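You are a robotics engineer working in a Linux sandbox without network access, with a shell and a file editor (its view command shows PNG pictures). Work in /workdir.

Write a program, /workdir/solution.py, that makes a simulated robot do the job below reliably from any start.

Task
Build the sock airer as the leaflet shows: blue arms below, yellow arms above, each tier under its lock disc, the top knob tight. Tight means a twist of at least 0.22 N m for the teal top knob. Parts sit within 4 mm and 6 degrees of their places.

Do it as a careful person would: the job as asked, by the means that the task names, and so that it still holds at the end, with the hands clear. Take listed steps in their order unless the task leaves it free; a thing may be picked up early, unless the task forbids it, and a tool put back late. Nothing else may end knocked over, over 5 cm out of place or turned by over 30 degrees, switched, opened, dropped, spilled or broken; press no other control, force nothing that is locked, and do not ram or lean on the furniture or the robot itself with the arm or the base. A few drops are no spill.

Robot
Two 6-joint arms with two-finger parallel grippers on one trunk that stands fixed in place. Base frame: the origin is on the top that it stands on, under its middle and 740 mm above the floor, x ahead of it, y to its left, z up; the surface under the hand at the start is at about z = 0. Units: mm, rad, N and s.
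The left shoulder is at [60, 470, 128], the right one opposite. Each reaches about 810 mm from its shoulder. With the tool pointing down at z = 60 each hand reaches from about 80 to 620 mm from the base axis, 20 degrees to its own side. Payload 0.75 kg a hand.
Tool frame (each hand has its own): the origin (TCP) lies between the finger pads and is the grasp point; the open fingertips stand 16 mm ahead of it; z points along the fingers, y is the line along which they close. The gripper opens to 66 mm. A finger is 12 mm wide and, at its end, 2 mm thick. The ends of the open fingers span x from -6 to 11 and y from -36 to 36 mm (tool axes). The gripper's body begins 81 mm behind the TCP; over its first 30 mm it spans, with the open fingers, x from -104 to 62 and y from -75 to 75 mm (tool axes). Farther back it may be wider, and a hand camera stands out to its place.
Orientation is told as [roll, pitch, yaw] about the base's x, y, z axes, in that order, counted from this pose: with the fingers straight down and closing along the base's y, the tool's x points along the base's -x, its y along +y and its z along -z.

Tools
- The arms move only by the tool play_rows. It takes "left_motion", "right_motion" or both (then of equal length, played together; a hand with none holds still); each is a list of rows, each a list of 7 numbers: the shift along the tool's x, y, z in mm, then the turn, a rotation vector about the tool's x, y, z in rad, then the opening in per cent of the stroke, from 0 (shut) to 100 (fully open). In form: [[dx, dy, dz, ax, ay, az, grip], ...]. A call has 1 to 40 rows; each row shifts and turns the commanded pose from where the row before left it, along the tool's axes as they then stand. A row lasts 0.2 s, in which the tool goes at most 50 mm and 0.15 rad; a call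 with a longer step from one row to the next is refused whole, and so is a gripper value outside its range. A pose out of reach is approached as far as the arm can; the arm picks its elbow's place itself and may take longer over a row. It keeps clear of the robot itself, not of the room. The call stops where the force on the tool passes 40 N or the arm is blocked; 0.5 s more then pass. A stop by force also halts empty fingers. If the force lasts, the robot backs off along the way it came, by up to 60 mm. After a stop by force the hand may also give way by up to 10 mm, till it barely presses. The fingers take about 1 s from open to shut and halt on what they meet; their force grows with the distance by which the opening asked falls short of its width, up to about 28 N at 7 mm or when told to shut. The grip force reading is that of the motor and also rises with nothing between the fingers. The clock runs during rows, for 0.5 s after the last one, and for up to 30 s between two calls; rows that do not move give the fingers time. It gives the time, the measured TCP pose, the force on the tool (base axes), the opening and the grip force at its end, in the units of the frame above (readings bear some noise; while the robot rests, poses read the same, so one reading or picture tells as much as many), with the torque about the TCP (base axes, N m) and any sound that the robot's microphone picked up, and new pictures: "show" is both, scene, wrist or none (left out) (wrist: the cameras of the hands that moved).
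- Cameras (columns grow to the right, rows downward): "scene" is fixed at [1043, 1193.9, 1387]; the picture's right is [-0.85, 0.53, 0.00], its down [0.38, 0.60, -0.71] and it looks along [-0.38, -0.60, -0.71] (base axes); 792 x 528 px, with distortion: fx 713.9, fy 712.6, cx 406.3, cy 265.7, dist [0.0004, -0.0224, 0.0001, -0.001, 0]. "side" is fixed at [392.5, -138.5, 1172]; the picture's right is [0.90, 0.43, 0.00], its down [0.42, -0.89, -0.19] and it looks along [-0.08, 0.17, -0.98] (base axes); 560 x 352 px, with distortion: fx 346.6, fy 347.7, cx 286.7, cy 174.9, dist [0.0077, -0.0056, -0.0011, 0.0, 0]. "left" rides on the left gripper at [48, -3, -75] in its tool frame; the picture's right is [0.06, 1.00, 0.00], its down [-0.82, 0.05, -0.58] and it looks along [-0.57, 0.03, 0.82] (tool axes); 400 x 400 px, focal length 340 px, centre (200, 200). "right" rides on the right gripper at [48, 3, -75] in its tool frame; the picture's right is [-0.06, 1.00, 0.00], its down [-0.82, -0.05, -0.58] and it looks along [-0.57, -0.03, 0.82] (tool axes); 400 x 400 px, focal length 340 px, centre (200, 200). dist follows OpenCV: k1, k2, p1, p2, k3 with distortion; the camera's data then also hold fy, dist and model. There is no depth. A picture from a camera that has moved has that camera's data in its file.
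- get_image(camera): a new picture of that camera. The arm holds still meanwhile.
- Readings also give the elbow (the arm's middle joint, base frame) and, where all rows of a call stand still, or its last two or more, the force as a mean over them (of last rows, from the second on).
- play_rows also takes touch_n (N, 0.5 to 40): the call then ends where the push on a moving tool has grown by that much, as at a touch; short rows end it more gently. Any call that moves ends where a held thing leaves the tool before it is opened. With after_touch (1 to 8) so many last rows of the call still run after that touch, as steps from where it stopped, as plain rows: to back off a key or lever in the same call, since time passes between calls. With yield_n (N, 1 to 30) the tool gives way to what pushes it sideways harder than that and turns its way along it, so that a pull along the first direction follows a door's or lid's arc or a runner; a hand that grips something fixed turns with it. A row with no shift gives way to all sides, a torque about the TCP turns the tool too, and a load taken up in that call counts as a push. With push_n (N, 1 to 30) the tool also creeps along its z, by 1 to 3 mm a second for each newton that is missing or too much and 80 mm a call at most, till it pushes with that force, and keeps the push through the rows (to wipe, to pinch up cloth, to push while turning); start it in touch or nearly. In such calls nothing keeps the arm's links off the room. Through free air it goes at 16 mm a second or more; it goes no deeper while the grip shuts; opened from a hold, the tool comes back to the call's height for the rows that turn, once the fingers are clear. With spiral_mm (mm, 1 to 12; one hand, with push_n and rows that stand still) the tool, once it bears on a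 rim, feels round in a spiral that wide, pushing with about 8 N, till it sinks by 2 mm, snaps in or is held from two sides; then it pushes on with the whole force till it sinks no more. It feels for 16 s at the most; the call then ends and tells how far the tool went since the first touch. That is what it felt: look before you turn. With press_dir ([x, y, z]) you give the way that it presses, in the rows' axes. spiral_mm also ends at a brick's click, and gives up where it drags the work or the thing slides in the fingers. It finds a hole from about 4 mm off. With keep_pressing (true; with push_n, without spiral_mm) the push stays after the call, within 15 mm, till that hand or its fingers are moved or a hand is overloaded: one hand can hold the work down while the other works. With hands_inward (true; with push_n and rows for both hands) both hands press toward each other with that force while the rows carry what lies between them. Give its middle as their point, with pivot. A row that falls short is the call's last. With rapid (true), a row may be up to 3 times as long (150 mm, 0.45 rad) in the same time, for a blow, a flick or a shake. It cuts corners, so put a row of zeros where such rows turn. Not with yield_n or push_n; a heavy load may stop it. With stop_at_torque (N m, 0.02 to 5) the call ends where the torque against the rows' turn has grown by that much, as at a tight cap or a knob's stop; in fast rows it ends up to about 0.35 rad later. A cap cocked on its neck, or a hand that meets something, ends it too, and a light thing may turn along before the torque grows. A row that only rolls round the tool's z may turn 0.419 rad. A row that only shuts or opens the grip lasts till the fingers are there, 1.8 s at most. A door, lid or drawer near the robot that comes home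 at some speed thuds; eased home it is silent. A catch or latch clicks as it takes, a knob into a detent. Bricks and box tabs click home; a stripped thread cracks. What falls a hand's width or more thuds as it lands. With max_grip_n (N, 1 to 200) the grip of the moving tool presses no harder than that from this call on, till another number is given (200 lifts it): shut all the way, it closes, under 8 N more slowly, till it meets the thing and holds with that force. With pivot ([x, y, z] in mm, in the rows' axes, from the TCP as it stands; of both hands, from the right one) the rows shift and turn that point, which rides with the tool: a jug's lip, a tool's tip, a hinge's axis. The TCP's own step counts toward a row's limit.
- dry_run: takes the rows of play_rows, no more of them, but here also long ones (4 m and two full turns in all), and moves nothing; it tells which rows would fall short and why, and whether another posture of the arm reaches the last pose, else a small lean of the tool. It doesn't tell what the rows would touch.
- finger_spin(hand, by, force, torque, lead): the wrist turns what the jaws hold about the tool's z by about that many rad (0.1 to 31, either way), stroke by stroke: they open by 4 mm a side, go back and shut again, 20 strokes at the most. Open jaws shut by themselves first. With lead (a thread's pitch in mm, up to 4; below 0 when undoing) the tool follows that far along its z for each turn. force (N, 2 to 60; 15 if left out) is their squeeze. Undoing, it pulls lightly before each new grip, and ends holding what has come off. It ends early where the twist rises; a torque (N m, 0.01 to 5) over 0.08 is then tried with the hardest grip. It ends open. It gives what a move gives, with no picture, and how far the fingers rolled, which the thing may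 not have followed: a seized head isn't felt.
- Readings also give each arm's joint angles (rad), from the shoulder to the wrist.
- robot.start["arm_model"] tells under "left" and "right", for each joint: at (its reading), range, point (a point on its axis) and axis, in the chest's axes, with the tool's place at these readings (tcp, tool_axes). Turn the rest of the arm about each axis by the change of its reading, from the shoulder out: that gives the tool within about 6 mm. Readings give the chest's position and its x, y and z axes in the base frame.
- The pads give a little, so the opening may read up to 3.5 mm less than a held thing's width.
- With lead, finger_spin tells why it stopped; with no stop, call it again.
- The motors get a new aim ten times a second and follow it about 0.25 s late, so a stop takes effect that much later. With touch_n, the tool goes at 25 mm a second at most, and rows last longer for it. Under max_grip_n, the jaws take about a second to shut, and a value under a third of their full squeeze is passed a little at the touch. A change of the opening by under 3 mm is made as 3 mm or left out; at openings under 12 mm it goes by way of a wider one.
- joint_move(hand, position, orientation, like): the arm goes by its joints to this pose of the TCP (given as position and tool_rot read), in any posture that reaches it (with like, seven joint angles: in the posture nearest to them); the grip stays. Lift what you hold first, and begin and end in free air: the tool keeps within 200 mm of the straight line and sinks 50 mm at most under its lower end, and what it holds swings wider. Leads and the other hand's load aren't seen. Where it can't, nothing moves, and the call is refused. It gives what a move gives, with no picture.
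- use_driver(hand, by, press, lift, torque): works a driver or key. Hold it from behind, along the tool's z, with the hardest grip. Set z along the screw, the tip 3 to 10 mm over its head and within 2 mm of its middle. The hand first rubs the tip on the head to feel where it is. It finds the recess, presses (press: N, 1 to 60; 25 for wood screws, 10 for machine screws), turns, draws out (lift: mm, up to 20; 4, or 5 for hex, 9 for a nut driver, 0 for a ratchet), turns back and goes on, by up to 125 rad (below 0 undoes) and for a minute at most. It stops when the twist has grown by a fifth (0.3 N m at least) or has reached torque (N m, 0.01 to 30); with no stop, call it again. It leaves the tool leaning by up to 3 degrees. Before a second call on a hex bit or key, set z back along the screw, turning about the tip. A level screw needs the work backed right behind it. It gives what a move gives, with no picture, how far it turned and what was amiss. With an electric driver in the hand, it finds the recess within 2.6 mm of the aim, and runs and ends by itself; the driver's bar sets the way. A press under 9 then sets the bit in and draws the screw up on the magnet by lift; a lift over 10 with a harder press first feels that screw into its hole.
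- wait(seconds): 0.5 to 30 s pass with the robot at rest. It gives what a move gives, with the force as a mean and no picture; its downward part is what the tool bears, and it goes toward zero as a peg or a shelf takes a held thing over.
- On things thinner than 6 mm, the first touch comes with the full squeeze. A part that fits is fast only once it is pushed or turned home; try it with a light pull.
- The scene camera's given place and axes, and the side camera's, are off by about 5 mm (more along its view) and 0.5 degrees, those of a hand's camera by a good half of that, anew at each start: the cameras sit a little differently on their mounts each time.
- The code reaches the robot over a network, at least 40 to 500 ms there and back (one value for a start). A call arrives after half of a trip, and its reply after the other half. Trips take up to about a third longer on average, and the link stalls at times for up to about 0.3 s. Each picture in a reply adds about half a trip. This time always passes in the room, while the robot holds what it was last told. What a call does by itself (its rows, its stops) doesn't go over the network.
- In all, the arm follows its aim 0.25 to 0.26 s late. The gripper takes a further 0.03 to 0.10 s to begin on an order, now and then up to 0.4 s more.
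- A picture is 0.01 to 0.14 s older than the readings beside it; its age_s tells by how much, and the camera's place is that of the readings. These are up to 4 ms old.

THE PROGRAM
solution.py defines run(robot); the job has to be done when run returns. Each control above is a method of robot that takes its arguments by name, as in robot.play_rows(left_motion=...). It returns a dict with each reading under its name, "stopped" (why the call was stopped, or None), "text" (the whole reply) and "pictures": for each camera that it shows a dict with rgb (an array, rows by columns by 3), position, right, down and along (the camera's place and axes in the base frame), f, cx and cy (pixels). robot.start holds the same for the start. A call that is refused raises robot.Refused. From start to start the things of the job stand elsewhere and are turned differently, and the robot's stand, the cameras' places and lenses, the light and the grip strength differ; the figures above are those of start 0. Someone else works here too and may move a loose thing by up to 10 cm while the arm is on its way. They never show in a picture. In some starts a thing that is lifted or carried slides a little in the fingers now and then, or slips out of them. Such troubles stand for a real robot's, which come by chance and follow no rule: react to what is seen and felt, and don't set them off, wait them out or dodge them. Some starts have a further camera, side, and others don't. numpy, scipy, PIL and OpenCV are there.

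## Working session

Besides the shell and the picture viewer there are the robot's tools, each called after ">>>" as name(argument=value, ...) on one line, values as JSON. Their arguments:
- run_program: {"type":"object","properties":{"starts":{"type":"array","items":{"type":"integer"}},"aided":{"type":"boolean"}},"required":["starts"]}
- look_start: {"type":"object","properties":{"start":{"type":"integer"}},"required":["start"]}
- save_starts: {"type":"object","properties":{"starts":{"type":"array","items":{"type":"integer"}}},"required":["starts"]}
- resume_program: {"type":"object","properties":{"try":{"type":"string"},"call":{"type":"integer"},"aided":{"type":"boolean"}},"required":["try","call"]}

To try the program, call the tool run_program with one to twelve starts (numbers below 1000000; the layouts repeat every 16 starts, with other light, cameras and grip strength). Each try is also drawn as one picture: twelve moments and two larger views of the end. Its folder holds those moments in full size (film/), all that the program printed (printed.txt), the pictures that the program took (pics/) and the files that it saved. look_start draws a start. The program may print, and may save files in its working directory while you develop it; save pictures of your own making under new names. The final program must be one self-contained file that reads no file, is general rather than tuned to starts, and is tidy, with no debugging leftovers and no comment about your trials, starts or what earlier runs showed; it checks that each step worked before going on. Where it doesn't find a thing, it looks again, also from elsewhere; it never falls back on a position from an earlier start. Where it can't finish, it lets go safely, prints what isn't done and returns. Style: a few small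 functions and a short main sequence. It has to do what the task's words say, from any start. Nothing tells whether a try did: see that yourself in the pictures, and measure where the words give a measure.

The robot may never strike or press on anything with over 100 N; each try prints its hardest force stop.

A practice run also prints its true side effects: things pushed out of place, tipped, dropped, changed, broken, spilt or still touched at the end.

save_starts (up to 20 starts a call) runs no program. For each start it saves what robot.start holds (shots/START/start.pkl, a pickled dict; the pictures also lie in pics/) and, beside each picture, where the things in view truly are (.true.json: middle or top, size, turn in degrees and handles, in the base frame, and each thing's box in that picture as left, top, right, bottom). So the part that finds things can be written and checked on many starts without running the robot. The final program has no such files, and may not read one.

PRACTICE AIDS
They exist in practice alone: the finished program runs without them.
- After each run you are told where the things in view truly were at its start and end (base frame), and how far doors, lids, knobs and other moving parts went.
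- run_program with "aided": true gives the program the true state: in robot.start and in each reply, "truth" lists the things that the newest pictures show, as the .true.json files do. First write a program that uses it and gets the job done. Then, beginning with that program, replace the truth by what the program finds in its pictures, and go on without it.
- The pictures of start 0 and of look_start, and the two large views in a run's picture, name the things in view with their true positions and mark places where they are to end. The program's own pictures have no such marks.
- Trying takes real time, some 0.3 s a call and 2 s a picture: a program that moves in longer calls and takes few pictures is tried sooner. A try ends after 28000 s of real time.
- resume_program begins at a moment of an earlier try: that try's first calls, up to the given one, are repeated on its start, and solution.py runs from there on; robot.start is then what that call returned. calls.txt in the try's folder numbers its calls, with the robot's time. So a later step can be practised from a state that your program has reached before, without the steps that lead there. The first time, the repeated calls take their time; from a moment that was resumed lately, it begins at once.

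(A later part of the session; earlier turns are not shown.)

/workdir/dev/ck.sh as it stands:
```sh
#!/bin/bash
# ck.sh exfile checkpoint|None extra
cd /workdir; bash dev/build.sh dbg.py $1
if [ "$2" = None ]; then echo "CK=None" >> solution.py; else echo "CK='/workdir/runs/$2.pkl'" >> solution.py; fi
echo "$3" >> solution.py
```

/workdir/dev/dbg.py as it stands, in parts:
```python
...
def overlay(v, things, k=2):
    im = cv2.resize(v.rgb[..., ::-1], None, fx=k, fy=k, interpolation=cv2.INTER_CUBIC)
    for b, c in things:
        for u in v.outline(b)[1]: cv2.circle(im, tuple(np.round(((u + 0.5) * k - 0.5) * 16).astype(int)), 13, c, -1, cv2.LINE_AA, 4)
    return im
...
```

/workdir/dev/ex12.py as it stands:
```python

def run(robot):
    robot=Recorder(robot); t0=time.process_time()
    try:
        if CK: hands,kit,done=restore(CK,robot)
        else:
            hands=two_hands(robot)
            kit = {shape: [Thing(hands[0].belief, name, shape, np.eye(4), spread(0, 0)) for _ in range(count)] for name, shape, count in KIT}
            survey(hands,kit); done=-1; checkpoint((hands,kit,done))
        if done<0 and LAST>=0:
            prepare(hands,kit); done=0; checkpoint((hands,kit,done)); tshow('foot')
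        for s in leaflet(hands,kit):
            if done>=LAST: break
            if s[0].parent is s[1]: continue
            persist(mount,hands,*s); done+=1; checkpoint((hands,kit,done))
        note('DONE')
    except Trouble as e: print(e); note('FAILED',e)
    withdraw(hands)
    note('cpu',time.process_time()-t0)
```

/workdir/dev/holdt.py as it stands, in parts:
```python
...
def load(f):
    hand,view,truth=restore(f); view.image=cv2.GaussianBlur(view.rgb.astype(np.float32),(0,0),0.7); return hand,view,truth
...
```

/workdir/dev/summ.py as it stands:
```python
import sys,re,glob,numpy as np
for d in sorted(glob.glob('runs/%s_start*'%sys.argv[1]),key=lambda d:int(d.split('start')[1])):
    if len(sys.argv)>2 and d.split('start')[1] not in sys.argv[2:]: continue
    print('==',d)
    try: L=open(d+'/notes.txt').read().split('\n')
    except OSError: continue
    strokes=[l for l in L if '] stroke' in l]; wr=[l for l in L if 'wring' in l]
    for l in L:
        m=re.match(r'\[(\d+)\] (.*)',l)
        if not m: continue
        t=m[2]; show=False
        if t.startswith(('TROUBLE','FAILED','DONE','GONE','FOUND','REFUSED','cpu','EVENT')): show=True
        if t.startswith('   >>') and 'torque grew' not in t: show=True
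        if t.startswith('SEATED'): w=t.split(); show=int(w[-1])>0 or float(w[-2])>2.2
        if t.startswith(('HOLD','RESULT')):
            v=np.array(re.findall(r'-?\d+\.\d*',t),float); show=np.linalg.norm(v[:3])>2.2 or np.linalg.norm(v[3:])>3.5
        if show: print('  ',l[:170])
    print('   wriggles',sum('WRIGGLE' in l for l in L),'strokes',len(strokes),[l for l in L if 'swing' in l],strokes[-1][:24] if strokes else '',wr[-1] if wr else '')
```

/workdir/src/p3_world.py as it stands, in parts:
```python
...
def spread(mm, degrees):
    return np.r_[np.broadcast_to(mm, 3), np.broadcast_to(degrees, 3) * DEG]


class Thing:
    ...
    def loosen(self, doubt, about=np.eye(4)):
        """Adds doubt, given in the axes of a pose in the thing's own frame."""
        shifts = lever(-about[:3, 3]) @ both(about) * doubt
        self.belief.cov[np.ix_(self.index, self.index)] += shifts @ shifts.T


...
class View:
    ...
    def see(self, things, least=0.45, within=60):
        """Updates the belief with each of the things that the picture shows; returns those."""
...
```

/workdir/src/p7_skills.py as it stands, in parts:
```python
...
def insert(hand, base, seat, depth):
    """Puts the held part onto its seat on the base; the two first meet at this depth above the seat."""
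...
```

```bash
cd /workdir; cat dev/holdt.py dev/snap.py dev/dbg.py dev/ed.py dev/build.sh; ls tmp/snap/*
```

```text
import sys; sys.path.insert(0,'/workdir')
import solution as S
from solution import *
import glob
S.View.see=S._see; S.note=lambda *a:None
def load(f):
    hand,view,truth=restore(f); view.image=cv2.GaussianBlur(view.rgb.astype(np.float32),(0,0),0.7); return hand,view,truth
def true_tilt(part,truth):
    m=apply(part.pose(),part.shape.skin.min(0)/2+part.shape.skin.max(0)/2)
    c=[(norm(np.array(t['centre'])-m),t) for t in truth if part.name.split()[-1] in t['name'] and (part.name.split()[0] in t['name'])]
    c=[x for x in c if x[0]<35 and x[1]['centre'][2]>part.pose()[2,3]-30]
    return min(c,key=lambda x:x[0])[1]['tilt'] if c else -1
if __name__=='__main__':
  for f in sorted(sum([glob.glob('tmp/snap/%s'%a) for a in sys.argv[1:]],[])):
    hand,view,truth=load(f); part=hand.held; b=part.belief; before=b.mean.copy(),b.cov.copy(); was=part.local(); out=[]
    tt=true_tilt(part,truth)
    for d in (spread([0.3,0,0.3],[0,0.2,0]),spread([3,0.3,3],[0.5,8,1])):
        b.mean,b.cov=before[0].copy(),before[1].copy(); part.loosen(d,part.hold); view.see([part],0.1)
        e=inv(was@part.hold)@part.local()@part.hold
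        out.append((part.score[0],part.score[1],e[0,3],e[2,3],turn_of(e)[1]/DEG,np.arccos(min(1,part.pose()[2,2]))/DEG))
    print(f[9:],part.name.replace(' ','_'),tt,*['%.2f %d %.1f %.1f %.1f %.1f'%o for o in out],flush=True)
"""snap.py RUN: replays a run with its own solution.py, and saves the state before each check_hold / locate"""
import sys,os,importlib.util,pickle
run=sys.argv[1]; d='/workdir/runs/'+run; out='/workdir/tmp/snap/'+run; os.makedirs(out,exist_ok=True); os.chdir(out)
src=open(d+'/solution.py').read()
import types; S=types.ModuleType('solution'); sys.modules['solution']=S; exec(compile(src,'solution.py','exec'),S.__dict__)
S.View.see=S._see; S.note=lambda *a:None
S.checkpoint_=S.checkpoint; S.checkpoint=lambda s:None
def save(tag,state):
    names = {id(v): k for k, v in S._named().items()}
    class P(pickle.Pickler):
        def persistent_id(s, o): return 'robot' if o is S.DBG['robot'] else names.get(id(o))
    with open('%s%04d.pkl'%(tag,S.DBG['robot'].n),'wb') as f: P(f).dump((S.DBG['robot'].n,state))
ch=S.check_hold
def check_hold(hand,view):
    im=view.image; view.image=None; rep=hand.reply,hand.other.reply; hand.reply=hand.other.reply=None
    save('hold',(hand,view,S.DBG['robot'].truth)); view.image=im; hand.reply,hand.other.reply=rep
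    return ch(hand,view)
S.check_hold=check_hold
try: S.run(S.Replay(d+'/rec.pkl'))
except BaseException as e: print(run,type(e),e)
print(run,'ended at',S.DBG['robot'].n)

# ---- development hooks
import pickle, os, time, zlib
np.set_printoptions(precision=2, suppress=True, linewidth=200)
DBG = {'n': 0, 'dir': '.', 'robot': None}
def note(*a):
    with open(os.path.join(DBG['dir'], 'notes.txt'), 'a') as f: print('[%d]' % (DBG['robot'].n if DBG['robot'] else 0), *a, file=f)
class Recorder:
    def __init__(s, robot):
        s.r = robot; s.start = robot.start; s.Refused = robot.Refused; s.n = 0; s.truth = robot.start.get('truth'); DBG['robot'] = s
        s.dump(('start', {}, robot.start))
    def dump(s, item):
        if isinstance(s.r, Replay): return
        with open('rec.pkl', 'ab') as f: pickle.dump(item, f)
    def __getattr__(s, name):
        if name.startswith('__'): raise AttributeError(name)
        def call(**kw):
            try: r = getattr(s.r, name)(**kw)
            except s.Refused as e:
                s.dump((name, kw, 'REFUSED ' + str(e))); note('REFUSED', name, e); raise
            s.n += 1; s.dump((name, kw, r)); s.truth = r.get('truth', s.truth)
            extra = [l for l in r['text'].split('\n') if not l.startswith(('time_s', 'left_', 'right_', 'chest', 'taken', 'stops so far')) and 'joints allow' not in l]
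            if extra: note('   >>', extra)
            return r
        return call
def records(path):
    out = []
    with open(path, 'rb') as f:
        while True:
            try: out.append(pickle.load(f))
            except EOFError: return out
class Replay:
    class Refused(Exception): pass
    def __init__(s, path): s.L = records(path); s.start = s.L[0][2]; s.i = 0
    def __getattr__(s, name):
        if name.startswith('__'): raise AttributeError(name)
        def call(**kw):
            s.i += 1
            if s.i >= len(s.L) or s.L[s.i][0] != name: raise SystemExit('replay ends at %d: %s' % (s.i, name))
            r = s.L[s.i][2]
            if isinstance(r, str): raise s.Refused(r)
            return r
        return call
def overlay(v, things, k=2):
    im = cv2.resize(v.rgb[..., ::-1], None, fx=k, fy=k, interpolation=cv2.INTER_CUBIC)
    for b, c in things:
        for u in v.outline(b)[1]: cv2.circle(im, tuple(np.round(((u + 0.5) * k - 0.5) * 16).astype(int)), 13, c, -1, cv2.LINE_AA, 4)
    return im
_see = View.see
def see(v, things, *a, **k):
    things = list(things); before = [inv(v.camera.pose()) @ t.pose() for t in things]
    seen = _see(v, things, *a, **k)
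    note('see', v.camera.name, *['%s%s(%.2f,%d,%.1fmm,%.1fd)' % ('' if t in seen else '!', t.name, *getattr(t, 'score', (0, 0)), gap(b, inv(v.camera.pose()) @ t.pose())[0], gap(b, inv(v.camera.pose()) @ t.pose())[1] / DEG) for t, b in zip(things, before) if getattr(t, 'score', (0, 0))[1] > 0])
    v.shown = getattr(v, 'shown', {}); v.shown.update({t: (0, 0, 255) if t in seen else (255, 0, 255) for t in things})
    v.tag = getattr(v, 'tag', DBG['robot'].n if DBG['robot'] else 0)
    cv2.imwrite(os.path.join(DBG['dir'], 'v%04d_%s.jpg' % (v.tag, v.camera.name)), overlay(v, v.shown.items()), [1, 85])
    return seen
View.see = see
def show(h, tag='', T=None):
    P = h.pose(); e = ''
    if T is not None: e = 'err %s %s' % (P[:3, 3] - T[:3, 3], turn_of(P @ inv(T)) / DEG)
    note(tag, h.side, 't', h.reply['time_s'], P[:3, 3], e, 'F', h.force, 'T', h.torque, 'w', h.width)
def truth(name=None):
    return [t for t in DBG['robot'].truth or [] if name is None or name in t['name']]
def tshow(name):
    note('   truth', [(t['name'][:9], t['centre'], t['yaw'], t['tilt']) for t in truth(name)])
def down(yaw, tilt=0.):
    return pose(turn=yaw * Z)[:3, :3] @ pose(turn=-tilt * Y)[:3, :3] @ DOWN
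import io
def _named(): return {k: v for k, v in globals().items() if isinstance(v, (Shape, type)) and k[0] != '_'}
def checkpoint(state):
    names = {id(v): k for k, v in _named().items()}
    class P(pickle.Pickler):
        def persistent_id(s, o): return 'robot' if o is DBG['robot'] else names.get(id(o))
    with open(os.path.join(DBG['dir'], 'ck%04d.pkl' % DBG['robot'].n), 'wb') as f: P(f).dump((DBG['robot'].n, state))
    note('CHECKPOINT')
def restore(path, robot=None):
    class U(pickle.Unpickler):
        def persistent_load(s, k): return robot if k == 'robot' else globals()[k]
    n, state = U(open(path, 'rb')).load()
    if robot is not None: robot.n = n
    return state
SLIP = {}; _luck = {'rng': None, 'left': None}
_play = Hand.play
def play(h, aims, **o):
    """development only: lets the held part go after a random carried distance"""
    if not h.held or h.opening > 0 or not SLIP: _luck['left'] = None; return _play(h, aims, **o)
    if _luck['rng'] is None: _luck['rng'] = np.random.default_rng(int(abs(h.belief.things[0].place()[0]) * 1000) + SLIP.get('seed', 0))
    if _luck['left'] is None: _luck['left'] = _luck['rng'].uniform(*SLIP.get('range', (30, 260))) if _luck['rng'].random() < SLIP.get(h.held.name, 0) * (h.held.failures < SLIP.get('again', 1)) else 1e9
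    last = h.aim
    for k, a in enumerate(aims):
        _luck['left'] -= norm(a[:3, 3] - last[:3, 3]); last = a
        if _luck['left'] < 0:
            rows = h.rows(aims[:k + 1])[-38:] if k < 30 else None
            if rows is None: _luck['left'] = 1; break
            rows[-1][6] = min(100, (h.width + 14) / .66); rows += [[0.] * 6 + [rows[-1][6]]] * 2
            h.robot.play_rows(**{h.side + '_motion': rows})
            h.read(h.robot.play_rows(**{h.side + '_motion': [[0.] * 6 + [min(100, (h.width + 14) / .66) if h.width > 20 else 0.]] * 2})); h.aim_known = False
            note('EVENT slipped', h.held.name, h.pose()[:3, 3]); _luck['left'] = 1e9
            raise Trouble('the %s has slipped out' % h.held.name)
    return _play(h, aims, **o)
Hand.play = play
def sub(f,a,b):
    s=open(f).read(); assert s.count(a)==1,(f,a,s.count(a)); open(f,'w').write(s.replace(a,b))
def between(f,a,b,new):
    s=open(f).read(); i=s.index(a); j=s.index(b,i) if b else len(s); open(f,'w').write(s[:i]+new+s[j:])
P1,P2,P3,P4,P5,P6,P7,P8=('/workdir/src/p%s.py'%n for n in '1_math 2_shapes 3_world 4_hand 5_plan 6_find 7_skills 8_main'.split())
#!/bin/bash
# build.sh extra files...
cd /workdir; cat src/p*.py > solution.py
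for f in "$@"; do cat dev/$f >> solution.py; done
python3 -m py_compile solution.py
tmp/snap/026_start22:
hold0060.pkl
hold0079.pkl
hold0097.pkl
hold0139.pkl
hold0143.pkl
hold0165.pkl
hold0167.pkl
hold0189.pkl
hold0193.pkl
hold0216.pkl
hold0219.pkl
hold0242.pkl
hold0245.pkl
hold0267.pkl
hold0270.pkl
hold0292.pkl
hold0295.pkl
hold0318.pkl
hold0320.pkl
hold0344.pkl

tmp/snap/026_start30:
hold0064.pkl
hold0083.pkl
hold0168.pkl
hold0171.pkl
hold0182.pkl
hold0195.pkl
hold0199.pkl
hold0223.pkl
hold0226.pkl
hold0252.pkl
hold0255.pkl
hold0279.pkl
hold0282.pkl
hold0305.pkl
```

```bash
cd /workdir; python3 dev/summ.py 026 | cut -c1-260 | head -120
```

```text
== runs/026_start16
   [67]    >> ['stopped in row 8 (left hand): the held thing left the tool; the commanded pose is now the measured one']
   [67] TROUBLE the hub has slipped out
   [69] GONE hub [388.23 183.29  41.05]
   [82] FOUND [367.81 157.02  -0.56] 0.48461981428535056
   [269]    >> ['stopped in row 5 (right hand): the held thing left the tool; the commanded pose is now the measured one']
   [269] TROUBLE the blue arm has slipped out
   [271] GONE blue arm [ 278.63 -243.89   87.55]
   [277] FOUND [ 278.6  -246.6    49.64] 0.6848095755697027
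   [393] SEATED blue arm 1.2087272502670885 1
   [934] DONE
   [936] cpu 156.7304344
   wriggles 4 strokes 41 ['[696] swing 35.0 -40.0'] [918] stroke 2439.988731 [929]    wring -4.785847361921014 [-0.03 -0.14  0.37] [-2.8  3.8  0.3] 30.6
== runs/026_start18
   [63] TROUBLE cannot see the foot well
   [65] GONE foot [179.25  22.07   0.11]
   [67] FOUND [225.58  60.1   -0.01] 0.0017795663923971155
   [215] SEATED long pole 0.010308078497068607 1
   [345]    >> ['stopped in row 6 (right hand): the held thing left the tool; the commanded pose is now the measured one']
   [345] TROUBLE the blue arm has slipped out
   [347] GONE blue arm [ 368.24 -402.55   91.86]
   [354] FOUND [ 368.85 -398.77   49.53] 1.0149235201955935
   [471] TROUBLE lost hold of the short pole
   [503] HOLD short pole [-2.73  0.35 -3.58] [ 0.   -1.6  -0.33]
   [514] SEATED short pole -3.703066950355037 2
   [552]    >> ['stopped in row 7 (right hand): the held thing left the tool; the commanded pose is now the measured one']
   [552] TROUBLE the hub has slipped out
   [554] GONE hub [ 451.91 -128.59   42.74]
   [562] FOUND [ 466.23 -121.06    0.94] 0.14221931276995248
   [623] HOLD yellow arm [-1.88 -0.22 -1.17] [0.14 4.53 0.59]
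   [640] SEATED yellow arm 1.5178339960595508 1
   [861] SEATED knob 2.635154889499404 0
   [1168] DONE
   [1170] cpu 182.20202938100002
   wriggles 7 strokes 43 ['[861] swing 29.999999999999996 -50.0'] [1151] stroke 2378.65970 [1163]    wring 16.845695183364917 [-0.14 -0.42  0.34] [-1.5  0.4  2.4] 31.9
== runs/026_start19
   [96] TROUBLE the lock disc is not where it was
   [98] GONE lock disc [182.57 190.44  -0.09]
   [119] FOUND [116.65 214.48   0.46] 0.7200363740995408
   [382]    >> ['stopped in row 5 (right hand): the held thing left the tool; the commanded pose is now the measured one']
   [382] TROUBLE the blue arm has slipped out
   [384] GONE blue arm [ 355.98 -288.47   87.04]
   [391] FOUND [ 357.33 -289.88   49.45] 0.5686432194417407
   [456]    >> ['stopped in row 7 (right hand): the held thing left the tool; the commanded pose is now the measured one']
   [456] TROUBLE the blue arm has slipped out
   [458] GONE blue arm [ 396.44 -273.82   93.81]
   [465] FOUND [ 396.81 -275.24   49.65] 0.5355095443751463
   [536] HOLD blue arm [-1.32 -0.39 -2.47] [ 0.07 -1.61  0.03]
   [561] TROUBLE lost hold of the blue arm
   [586] HOLD blue arm [ 1.21 -0.31 -2.45] [-0.07 -5.48 -0.21]
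   [722] HOLD yellow arm [ 0.98  0.1  -0.05] [-0.    7.09  0.18]
   [733] TROUBLE lost hold of the yellow arm
   [1062]    >> ['left hand out of reach, approached as far as the arm can: row 5 (row 5: the arm is stretched; short by 6.0 mm and 0.0 rad)']
   [1063] DONE
   [1066] cpu 247.077975885
   wriggles 12 strokes 17 ['[972] swing 80.0 -70.0'] [1050] stroke 2219.45782 [1058]    wring 58.99583527058665 [0.15 0.14 0.4 ] [-0.8 -4.4  2.1] 30.7
== runs/026_start22
   [427] HOLD hub [ 1.21 -0.19  4.31] [0.3  1.68 0.5 ]
   [485] HOLD yellow arm [ 1.37 -0.27 -2.69] [ 0.    3.52 -0.17]
   [496] SEATED yellow arm 2.668047361278127 0
   [571] TROUBLE the yellow arm does not go in
   [590] TROUBLE the fingers missed the yellow arm
   [592] GONE yellow arm [320.89 303.28  49.9 ]
   [717] TROUBLE cannot find the yellow arm
   [719] GONE yellow arm [315.61 346.43  20.  ]
   [838] TROUBLE cannot find the yellow arm
   [840] GONE yellow arm [359.11 346.43  20.  ]
   [858] FOUND [319.79 308.64  23.13] 39.03096694713969
   [1141] DONE
   [1143] cpu 362.004477533
   wriggles 12 strokes 18 ['[1032] swing 80.0 -75.0'] [1126] stroke 2304.64195 [1136]    wring 45.62477132929185 [ 0.21 -0.12  0.42] [ 0.4 -6.5 10.6] 30.7
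== runs/026_start23
   [216]    >> ['heard: thud', 'stopped in row 6 (right hand): the held thing left the tool; the commanded pose is now the measured one']
   [216] TROUBLE the hub has slipped out
   [218] GONE hub [295.16 -88.07 236.35]
   [231] FOUND [321.01 -75.44   0.37] 0.2522319978336112
   [243]    >> ['heard: thud', 'stopped in row 14 (left hand): the held thing left the tool; the commanded pose is now the measured one']
   [243] TROUBLE the hub has slipped out
   [245] GONE hub [305.67 -56.46 128.93]
   [425]    >> ["left hand out of reach, approached as far as the arm can: row 17 (row 17: the arm would meet the robot's body; short by 5.0 mm and 0.052 rad)"]
   [426]    >> ["left hand out of reach, approached as far as the arm can: row 1 (row 1: the arm would meet the robot's body; short by 6.0 mm and 0.035 rad)"]
   [435]    >> ["left hand out of reach, approached as far as the arm can: row 6 (row 6: the arm would meet the robot's body; short by 5.0 mm and 0.035 rad)"]
   [469]    >> ["left hand out of reach, approached as far as the arm can: row 6 (row 6: the arm would meet the robot's body; short by 9.0 mm and 0.035 rad)"]
   [475]    >> ["left hand out of reach, approached as far as the arm can: row 20 (row 20: the arm would meet the robot's body; short by 7.0 mm and 0.122 rad)"]
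   [544] TROUBLE cannot find the hub
   [546] GONE hub [301.43 -53.5   20.  ]
   [700]    >> ["left hand out of reach, approached as far as the arm can: row 10 (row 10: the arm would meet the robot's body; short by 6.0 mm and 0.052 rad)"]
   [723]    >> ["left hand out of reach, approached as far as the arm can: row 5 (row 5: the arm would meet the robot's body; short by 3.0 mm and 0.017 rad)"]
   [871] TROUBLE cannot find the hub
   [873] GONE hub [301.43 -53.5   20.  ]
   [1031]    >> ["left hand out of reach, approached as far as the arm can: row 10 (row 10: the arm would meet the robot's body; short by 3.0 mm and 0.14 rad)"]
   [1033]    >> ["left hand out of reach, approached as far as the arm can: row 3 (row 3: the arm would meet the robot's body; short by 4.0 mm and 0.07 rad)"]
   [1091]    >> ["left hand out of reach, approached as far as the arm can: row 6 (row 6: the arm would meet the robot's body; short by 24.0 mm and 0.035 rad)"]
   [1093]    >> ["left hand out of reach, approached as far as the arm can: row 1 (row 1: the arm would meet the robot's body; short by 16.0 mm and 0.035 rad)"]
   [1096]    >> ["left hand out of reach, approached as far as the arm can: row 12 (row 12: the arm would meet the robot's body; short by 3.0 mm and 0.07 rad)"]
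   [1098]    >> ["left hand out of reach, approached as far as the arm can: row 1 (row 1: the arm would meet the robot's body; short by 3.0 mm and 0.052 rad)"]
   [1099]    >> ["left hand out of reach, approached as far as the arm can: row 1 (row 1: the arm would meet the robot's body; short by 15.0 mm and 0.035 rad)"]
   [1121]    >> ["left hand out of reach, approached as far as the arm can: row 6 (row 6: the arm would meet the robot's body; short by 8.0 mm and 0.052 rad)"]
   [1123]    >> ["left hand out of reach, approached as far as the arm can: row 1 (row 1: the arm would meet the robot's body; short by 11.0 mm and 0.035 rad)"]
   [1125]    >> ["left hand out of reach, approached as far as the arm can: row 1 (row 1: the arm would meet the robot's body; short by 3.0 mm and 0.035 rad)"]
   [1189] TROUBLE cannot find the hub
   [1191] GONE hub [301.43 -53.5   20.  ]
   [1384]    >> ["left hand out of reach, approached as far as the arm can: row 2 (row 2: the arm would meet the robot's body; short by 5.0 mm and 0.017 rad)"]
   [1390]    >> ["left hand out of reach, approached as far as the arm can: row 15 (row 15: the arm would meet the robot's body; short by 10.0 mm and 0.14 rad)"]
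   [1492] TROUBLE cannot find the hub
   [1494] GONE hub [301.43 -53.5   20.  ]
   [1622]    >> ["left hand out of reach, approached as far as the arm can: row 3 (row 3: the arm would meet the robot's body; short by 9.0 mm and 0.017 rad)"]
   [1624]    >> ["left hand out of reach, approached as far as the arm can: row 5 (row 5: the arm would meet the robot's body; short by 11.0 mm and 0.087 rad)"]
   [1771] TROUBLE cannot find the hub
   [1771] FAILED gave up on the hub
   [1773] cpu 617.6399694739999
   wriggles 0 strokes 0 []  
== runs/026_start24
   [633] SEATED knob 2.488068281038011 0
   [803] DONE
   [805] cpu 160.43385331800002
   wriggles 0 strokes 37 ['[633] swing 45.0 -29.999999999999996'] [791] stroke 2220.599422 [798]    wring 32.97071655945262 [ 0.26 -0.03  0.43] [-0.9 -6.   2.8] 30.6
== runs/026_start25
   [346]    >> ["right hand out of reach, approached as far as the arm can: row 3 (row 3: the arm would meet the robot's body; short by 7.0 mm and 0.0 rad)"]
   [426] TROUBLE the hub is not where it was
```

```bash
cd /workdir; python3 dev/summ.py 026 25 27 28 29 30 31 | grep -v "out of reach" | cut -c1-220 | head -90; bash dev/ck.sh ex12.py None "LAST=20"; sleep 200; ls tmp/snap/* | wc -l; cat tmp/snap?.log
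```

```text
== runs/026_start25
   [426] TROUBLE the hub is not where it was
   [428] GONE hub [ 270.57 -465.65    0.14]
   [538] FOUND [ 201.74 -522.29    3.11] 0.19709297003870654
   [875] DONE
   [877] cpu 227.990296325
   wriggles 1 strokes 20 ['[772] swing 70.0 -59.99999999999999'] [862] stroke 2244.459067 [870]    wring 58.505837312591545 [0.27 0.02 0.46] [-0.9 -5.7  4.3] 32.5
== runs/026_start27
   [134] TROUBLE cannot see the foot
   [156] HOLD dish [-0.01  0.06  2.52] [-0.04  0.74 -0.03]
   [156] TROUBLE cannot see the foot
   [177] TROUBLE cannot see the foot
   [198] TROUBLE cannot see the foot
   [200] GONE dish [177.64  29.53  79.96]
   [538] TROUBLE cannot find the dish
   [540] GONE dish [177.66  29.56  20.  ]
   [867] TROUBLE cannot find the dish
   [869] GONE dish [177.66  29.56  20.  ]
   [1187] TROUBLE cannot find the dish
   [1187] FAILED gave up on the dish
   [1188] cpu 460.19257793099996
   wriggles 0 strokes 0 []  
== runs/026_start28
   [191] TROUBLE lost hold of the hub
   [410] HOLD lock disc [ 0.76 -0.18  0.48] [  0.09 -10.33   0.04]
   [425] TROUBLE lost hold of the lock disc
   [442] TROUBLE the fingers missed the lock disc
   [444] GONE lock disc [-28.75 208.01  -0.09]
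   [451] FOUND [-28.75 207.97   0.59] 0.35928309701880096
   [537]    >> ['stopped in row 7 (left hand): the held thing left the tool; the commanded pose is now the measured one']
   [537] TROUBLE the yellow arm has slipped out
   [539] GONE yellow arm [275.57 226.27  94.79]
   [561] FOUND [246.51 216.81  49.1 ] 49.379164311107616
   [1044] DONE
   [1047] cpu 213.77093326
   wriggles 6 strokes 40 ['[786] swing 35.0 -45.0'] [1028] stroke 2398.26640 [1039]    wring 16.921179508157223 [-0.28 -0.05  0.41] [-1.7  0.3 -5.2] 30.4
== runs/026_start29
   [854] DONE
   [856] cpu 177.873007698
   wriggles 0 strokes 38 ['[670] swing 35.0 -40.0'] [844] stroke 2316.544369 [849]    wring -29.82806094910572 [0.02 0.   0.51] [-4.2  2.7 -0.2] 30.9
== runs/026_start30
   [168] HOLD dish [2.2  0.05 0.04] [-0.03  0.06 -0.02]
   [182] HOLD dish [-2.81  0.07 -1.47] [ 0.35 -0.47  0.24]
   [367] TROUBLE the blue arm does not go in
   [690] TROUBLE the yellow arm does not go in
   [944] DONE
   [946] cpu 205.712096345
   wriggles 25 strokes 18 ['[858] swing 70.0 -70.0'] [928] stroke 2216.775055 [939]    wring 16.381406925091895 [-0.15  0.02  0.46] [1.9 2.  2.1] 31.3
== runs/026_start31
   [260] REFUSED joint_move it found no way there; nothing moved
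   wriggles 0 strokes 0 []  
113
Trouble: the blue arm does not go in
Trouble: the yellow arm does not go in
026_start30 ended at 946
Trouble: the yellow arm does not go in
Trouble: the fingers missed the yellow arm
Trouble: cannot find the yellow arm
Trouble: cannot find the yellow arm
026_start22 ended at 1143
```

```bash
cd /workdir; (python3 dev/snap.py 026_start19 > tmp/snap1.log 2>&1 &) ; time python3 dev/holdt.py '026_start30/hold*' | grep arm | cut -d/ -f2
```

```text
hold0252.pkl blue_arm 0 0.83 112 0.1 0.0 0.1 0.5 0.85 112 0.9 -1.8 0.8 1.3
hold0255.pkl blue_arm 0 0.88 111 -0.1 -0.0 -0.0 0.8 0.88 113 -0.2 -0.0 0.0 0.9
hold0279.pkl blue_arm 1 0.86 108 -0.3 -0.2 0.1 0.3 0.92 113 0.4 -2.0 0.8 1.1
hold0282.pkl blue_arm 1 0.84 112 -0.4 -0.2 0.1 0.9 0.85 112 -0.6 -0.5 0.3 1.0
hold0305.pkl blue_arm 0 0.81 82 -1.3 -0.6 -0.1 0.1 0.97 60 0.8 -0.5 -5.1 5.0
hold0309.pkl blue_arm 0 0.75 83 -0.4 -0.2 -0.1 0.6 0.98 58 2.1 0.5 -5.1 4.5
hold0323.pkl blue_arm 3 0.79 85 -0.3 -0.2 -0.0 0.7 0.83 86 1.2 -0.4 2.0 2.7
hold0338.pkl blue_arm 5 0.72 83 -0.3 -0.2 -0.0 0.9 0.88 60 0.2 0.4 -6.3 5.6
hold0354.pkl blue_arm 6 0.75 81 -0.2 -0.1 -0.1 1.1 0.85 79 0.7 0.7 -1.3 1.0
hold0386.pkl blue_arm 0 0.80 80 0.2 -0.3 -0.0 0.1 0.92 63 0.9 -0.8 -4.7 4.5
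hold0389.pkl blue_arm 1 0.69 80 -0.3 -0.1 -0.5 1.1 1.00 58 2.1 -0.1 -4.4 4.0
hold0413.pkl blue_arm 0 0.79 81 -0.5 -0.2 -0.3 0.4 0.93 61 0.1 -0.5 -5.8 5.8
hold0416.pkl blue_arm 2 0.76 80 -0.2 -0.2 0.1 1.4 0.84 79 2.6 -0.5 -0.6 2.1
hold0439.pkl blue_arm 0 0.70 77 -0.5 -0.2 -0.1 0.5 0.84 76 1.3 -1.3 -1.9 2.1
hold0442.pkl blue_arm 1 0.75 77 -0.2 -0.1 -0.4 1.6 0.95 64 0.6 0.1 -4.9 5.9
hold0465.pkl blue_arm 1 1.00 53 0.0 -0.1 -0.0 0.4 1.00 50 0.2 -1.2 -1.7 2.0
hold0468.pkl blue_arm 2 0.98 52 -0.1 -0.1 -0.1 1.6 0.98 47 -1.2 -0.2 -6.0 7.6
hold0576.pkl yellow_arm -1 0.88 108 -0.5 -0.1 0.1 0.5 0.93 104 0.8 -3.6 1.3 1.7
hold0580.pkl yellow_arm -1 0.96 111 -0.6 0.9 -0.1 0.3 0.97 112 -1.0 2.1 -0.3 0.1
hold0604.pkl yellow_arm 0 1.00 43 0.3 0.1 0.0 0.5 1.00 43 1.4 -0.9 2.1 1.5
hold0608.pkl yellow_arm 0 0.86 44 0.0 -0.0 -0.0 0.2 1.00 43 1.3 -1.1 2.5 2.4
hold0632.pkl yellow_arm -1 0.79 63 0.3 0.2 0.4 0.5 0.97 40 0.9 0.8 10.6 10.4
hold0637.pkl yellow_arm -1 0.65 63 0.6 0.3 0.0 0.3 0.97 40 -0.8 -1.1 9.0 8.8
hold0650.pkl yellow_arm -1 0.62 63 0.3 0.1 -0.0 0.5 0.94 40 -1.3 -1.4 9.4 9.3
hold0667.pkl yellow_arm -1 0.60 66 0.3 0.0 -0.0 0.5 0.95 41 -1.5 -1.6 9.1 8.7
hold0679.pkl yellow_arm -1 0.61 63 0.3 0.0 -0.1 0.5 0.94 40 -1.7 -1.7 9.4 9.0
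hold0712.pkl yellow_arm -1 0.89 51 0.9 0.5 0.1 0.4 0.93 51 -0.3 -0.3 10.8 10.4
hold0715.pkl yellow_arm -1 0.88 52 0.3 -0.2 0.2 0.5 1.00 48 1.3 -1.3 1.3 1.2
hold0739.pkl yellow_arm 0 0.87 47 -0.4 -0.2 -0.1 0.4 0.98 46 0.3 -1.3 -2.8 2.8
hold0742.pkl yellow_arm 1 0.85 47 0.1 0.1 0.1 0.6 0.89 46 0.7 -0.9 -3.1 3.8
hold0764.pkl yellow_arm 1 0.83 54 -0.2 -0.1 0.0 0.2 1.00 51 0.1 -1.4 -2.7 2.9
hold0767.pkl yellow_arm 1 0.98 54 0.0 -0.1 -0.0 1.1 1.00 54 0.3 -1.4 0.2 1.1
hold0792.pkl yellow_arm -1 0.96 71 -0.2 -0.1 0.0 0.3 0.96 72 -0.0 -0.8 0.7 0.9
hold0795.pkl yellow_arm -1 0.97 73 0.0 -0.1 -0.1 1.0 0.97 73 0.3 -0.8 0.5 0.4
real	2m35.624s
user	1m38.755s
sys	0m0.908s
```

```bash
cd /workdir; cat > dev/holdv.py <<'EOF'
import sys; sys.path.insert(0,'/workdir/dev')
from holdt import *
ims=[]
for a in sys.argv[1:]:
    hand,view,truth=load('tmp/snap/'+a+'.pkl'); part=hand.held; b=part.belief; before=b.mean.copy(),b.cov.copy(); row=[]
    for d in (spread([0.3,0,0.3],[0,0.2,0]),spread([3,0.3,3],[0.5,8,1])):
        b.mean,b.cov=before[0].copy(),before[1].copy(); part.loosen(d,part.hold); view.see([part],0.1)
        row.append(overlay(view,[(part,(0,0,255))]))
    ims.append(np.hstack(row)); print(a,part.hold[:3,3],part.hold[:3,2],[t for t in truth if 'arm' in t['name'] and t['centre'][2]>60][:1])
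cv2.imwrite('tmp/a.png',np.vstack(ims))
EOF
python3 dev/holdv.py 026_start30/hold0309 026_start30/hold0637
```

```text
026_start30/hold0309 [16.   0.   4.5] [-0.17  0.   -0.98] [{'name': 'long blue arm', 'centre': [120.0, 40.0, 201.0], 'size': [144.0, 10.0, 54.0], 'yaw': 151.0, 'tilt': 0, 'foot_top_z': [174.0, 229.0]}]
026_start30/hold0637 [16.   0.   4.5] [ 0.77 -0.   -0.64] [{'name': 'long blue arm', 'centre': [175.0, -98.0, 156.0], 'size': [144.0, 10.0, 54.0], 'yaw': -90.0, 'tilt': 2, 'foot_top_z': [126.0, 185.0]}]
```

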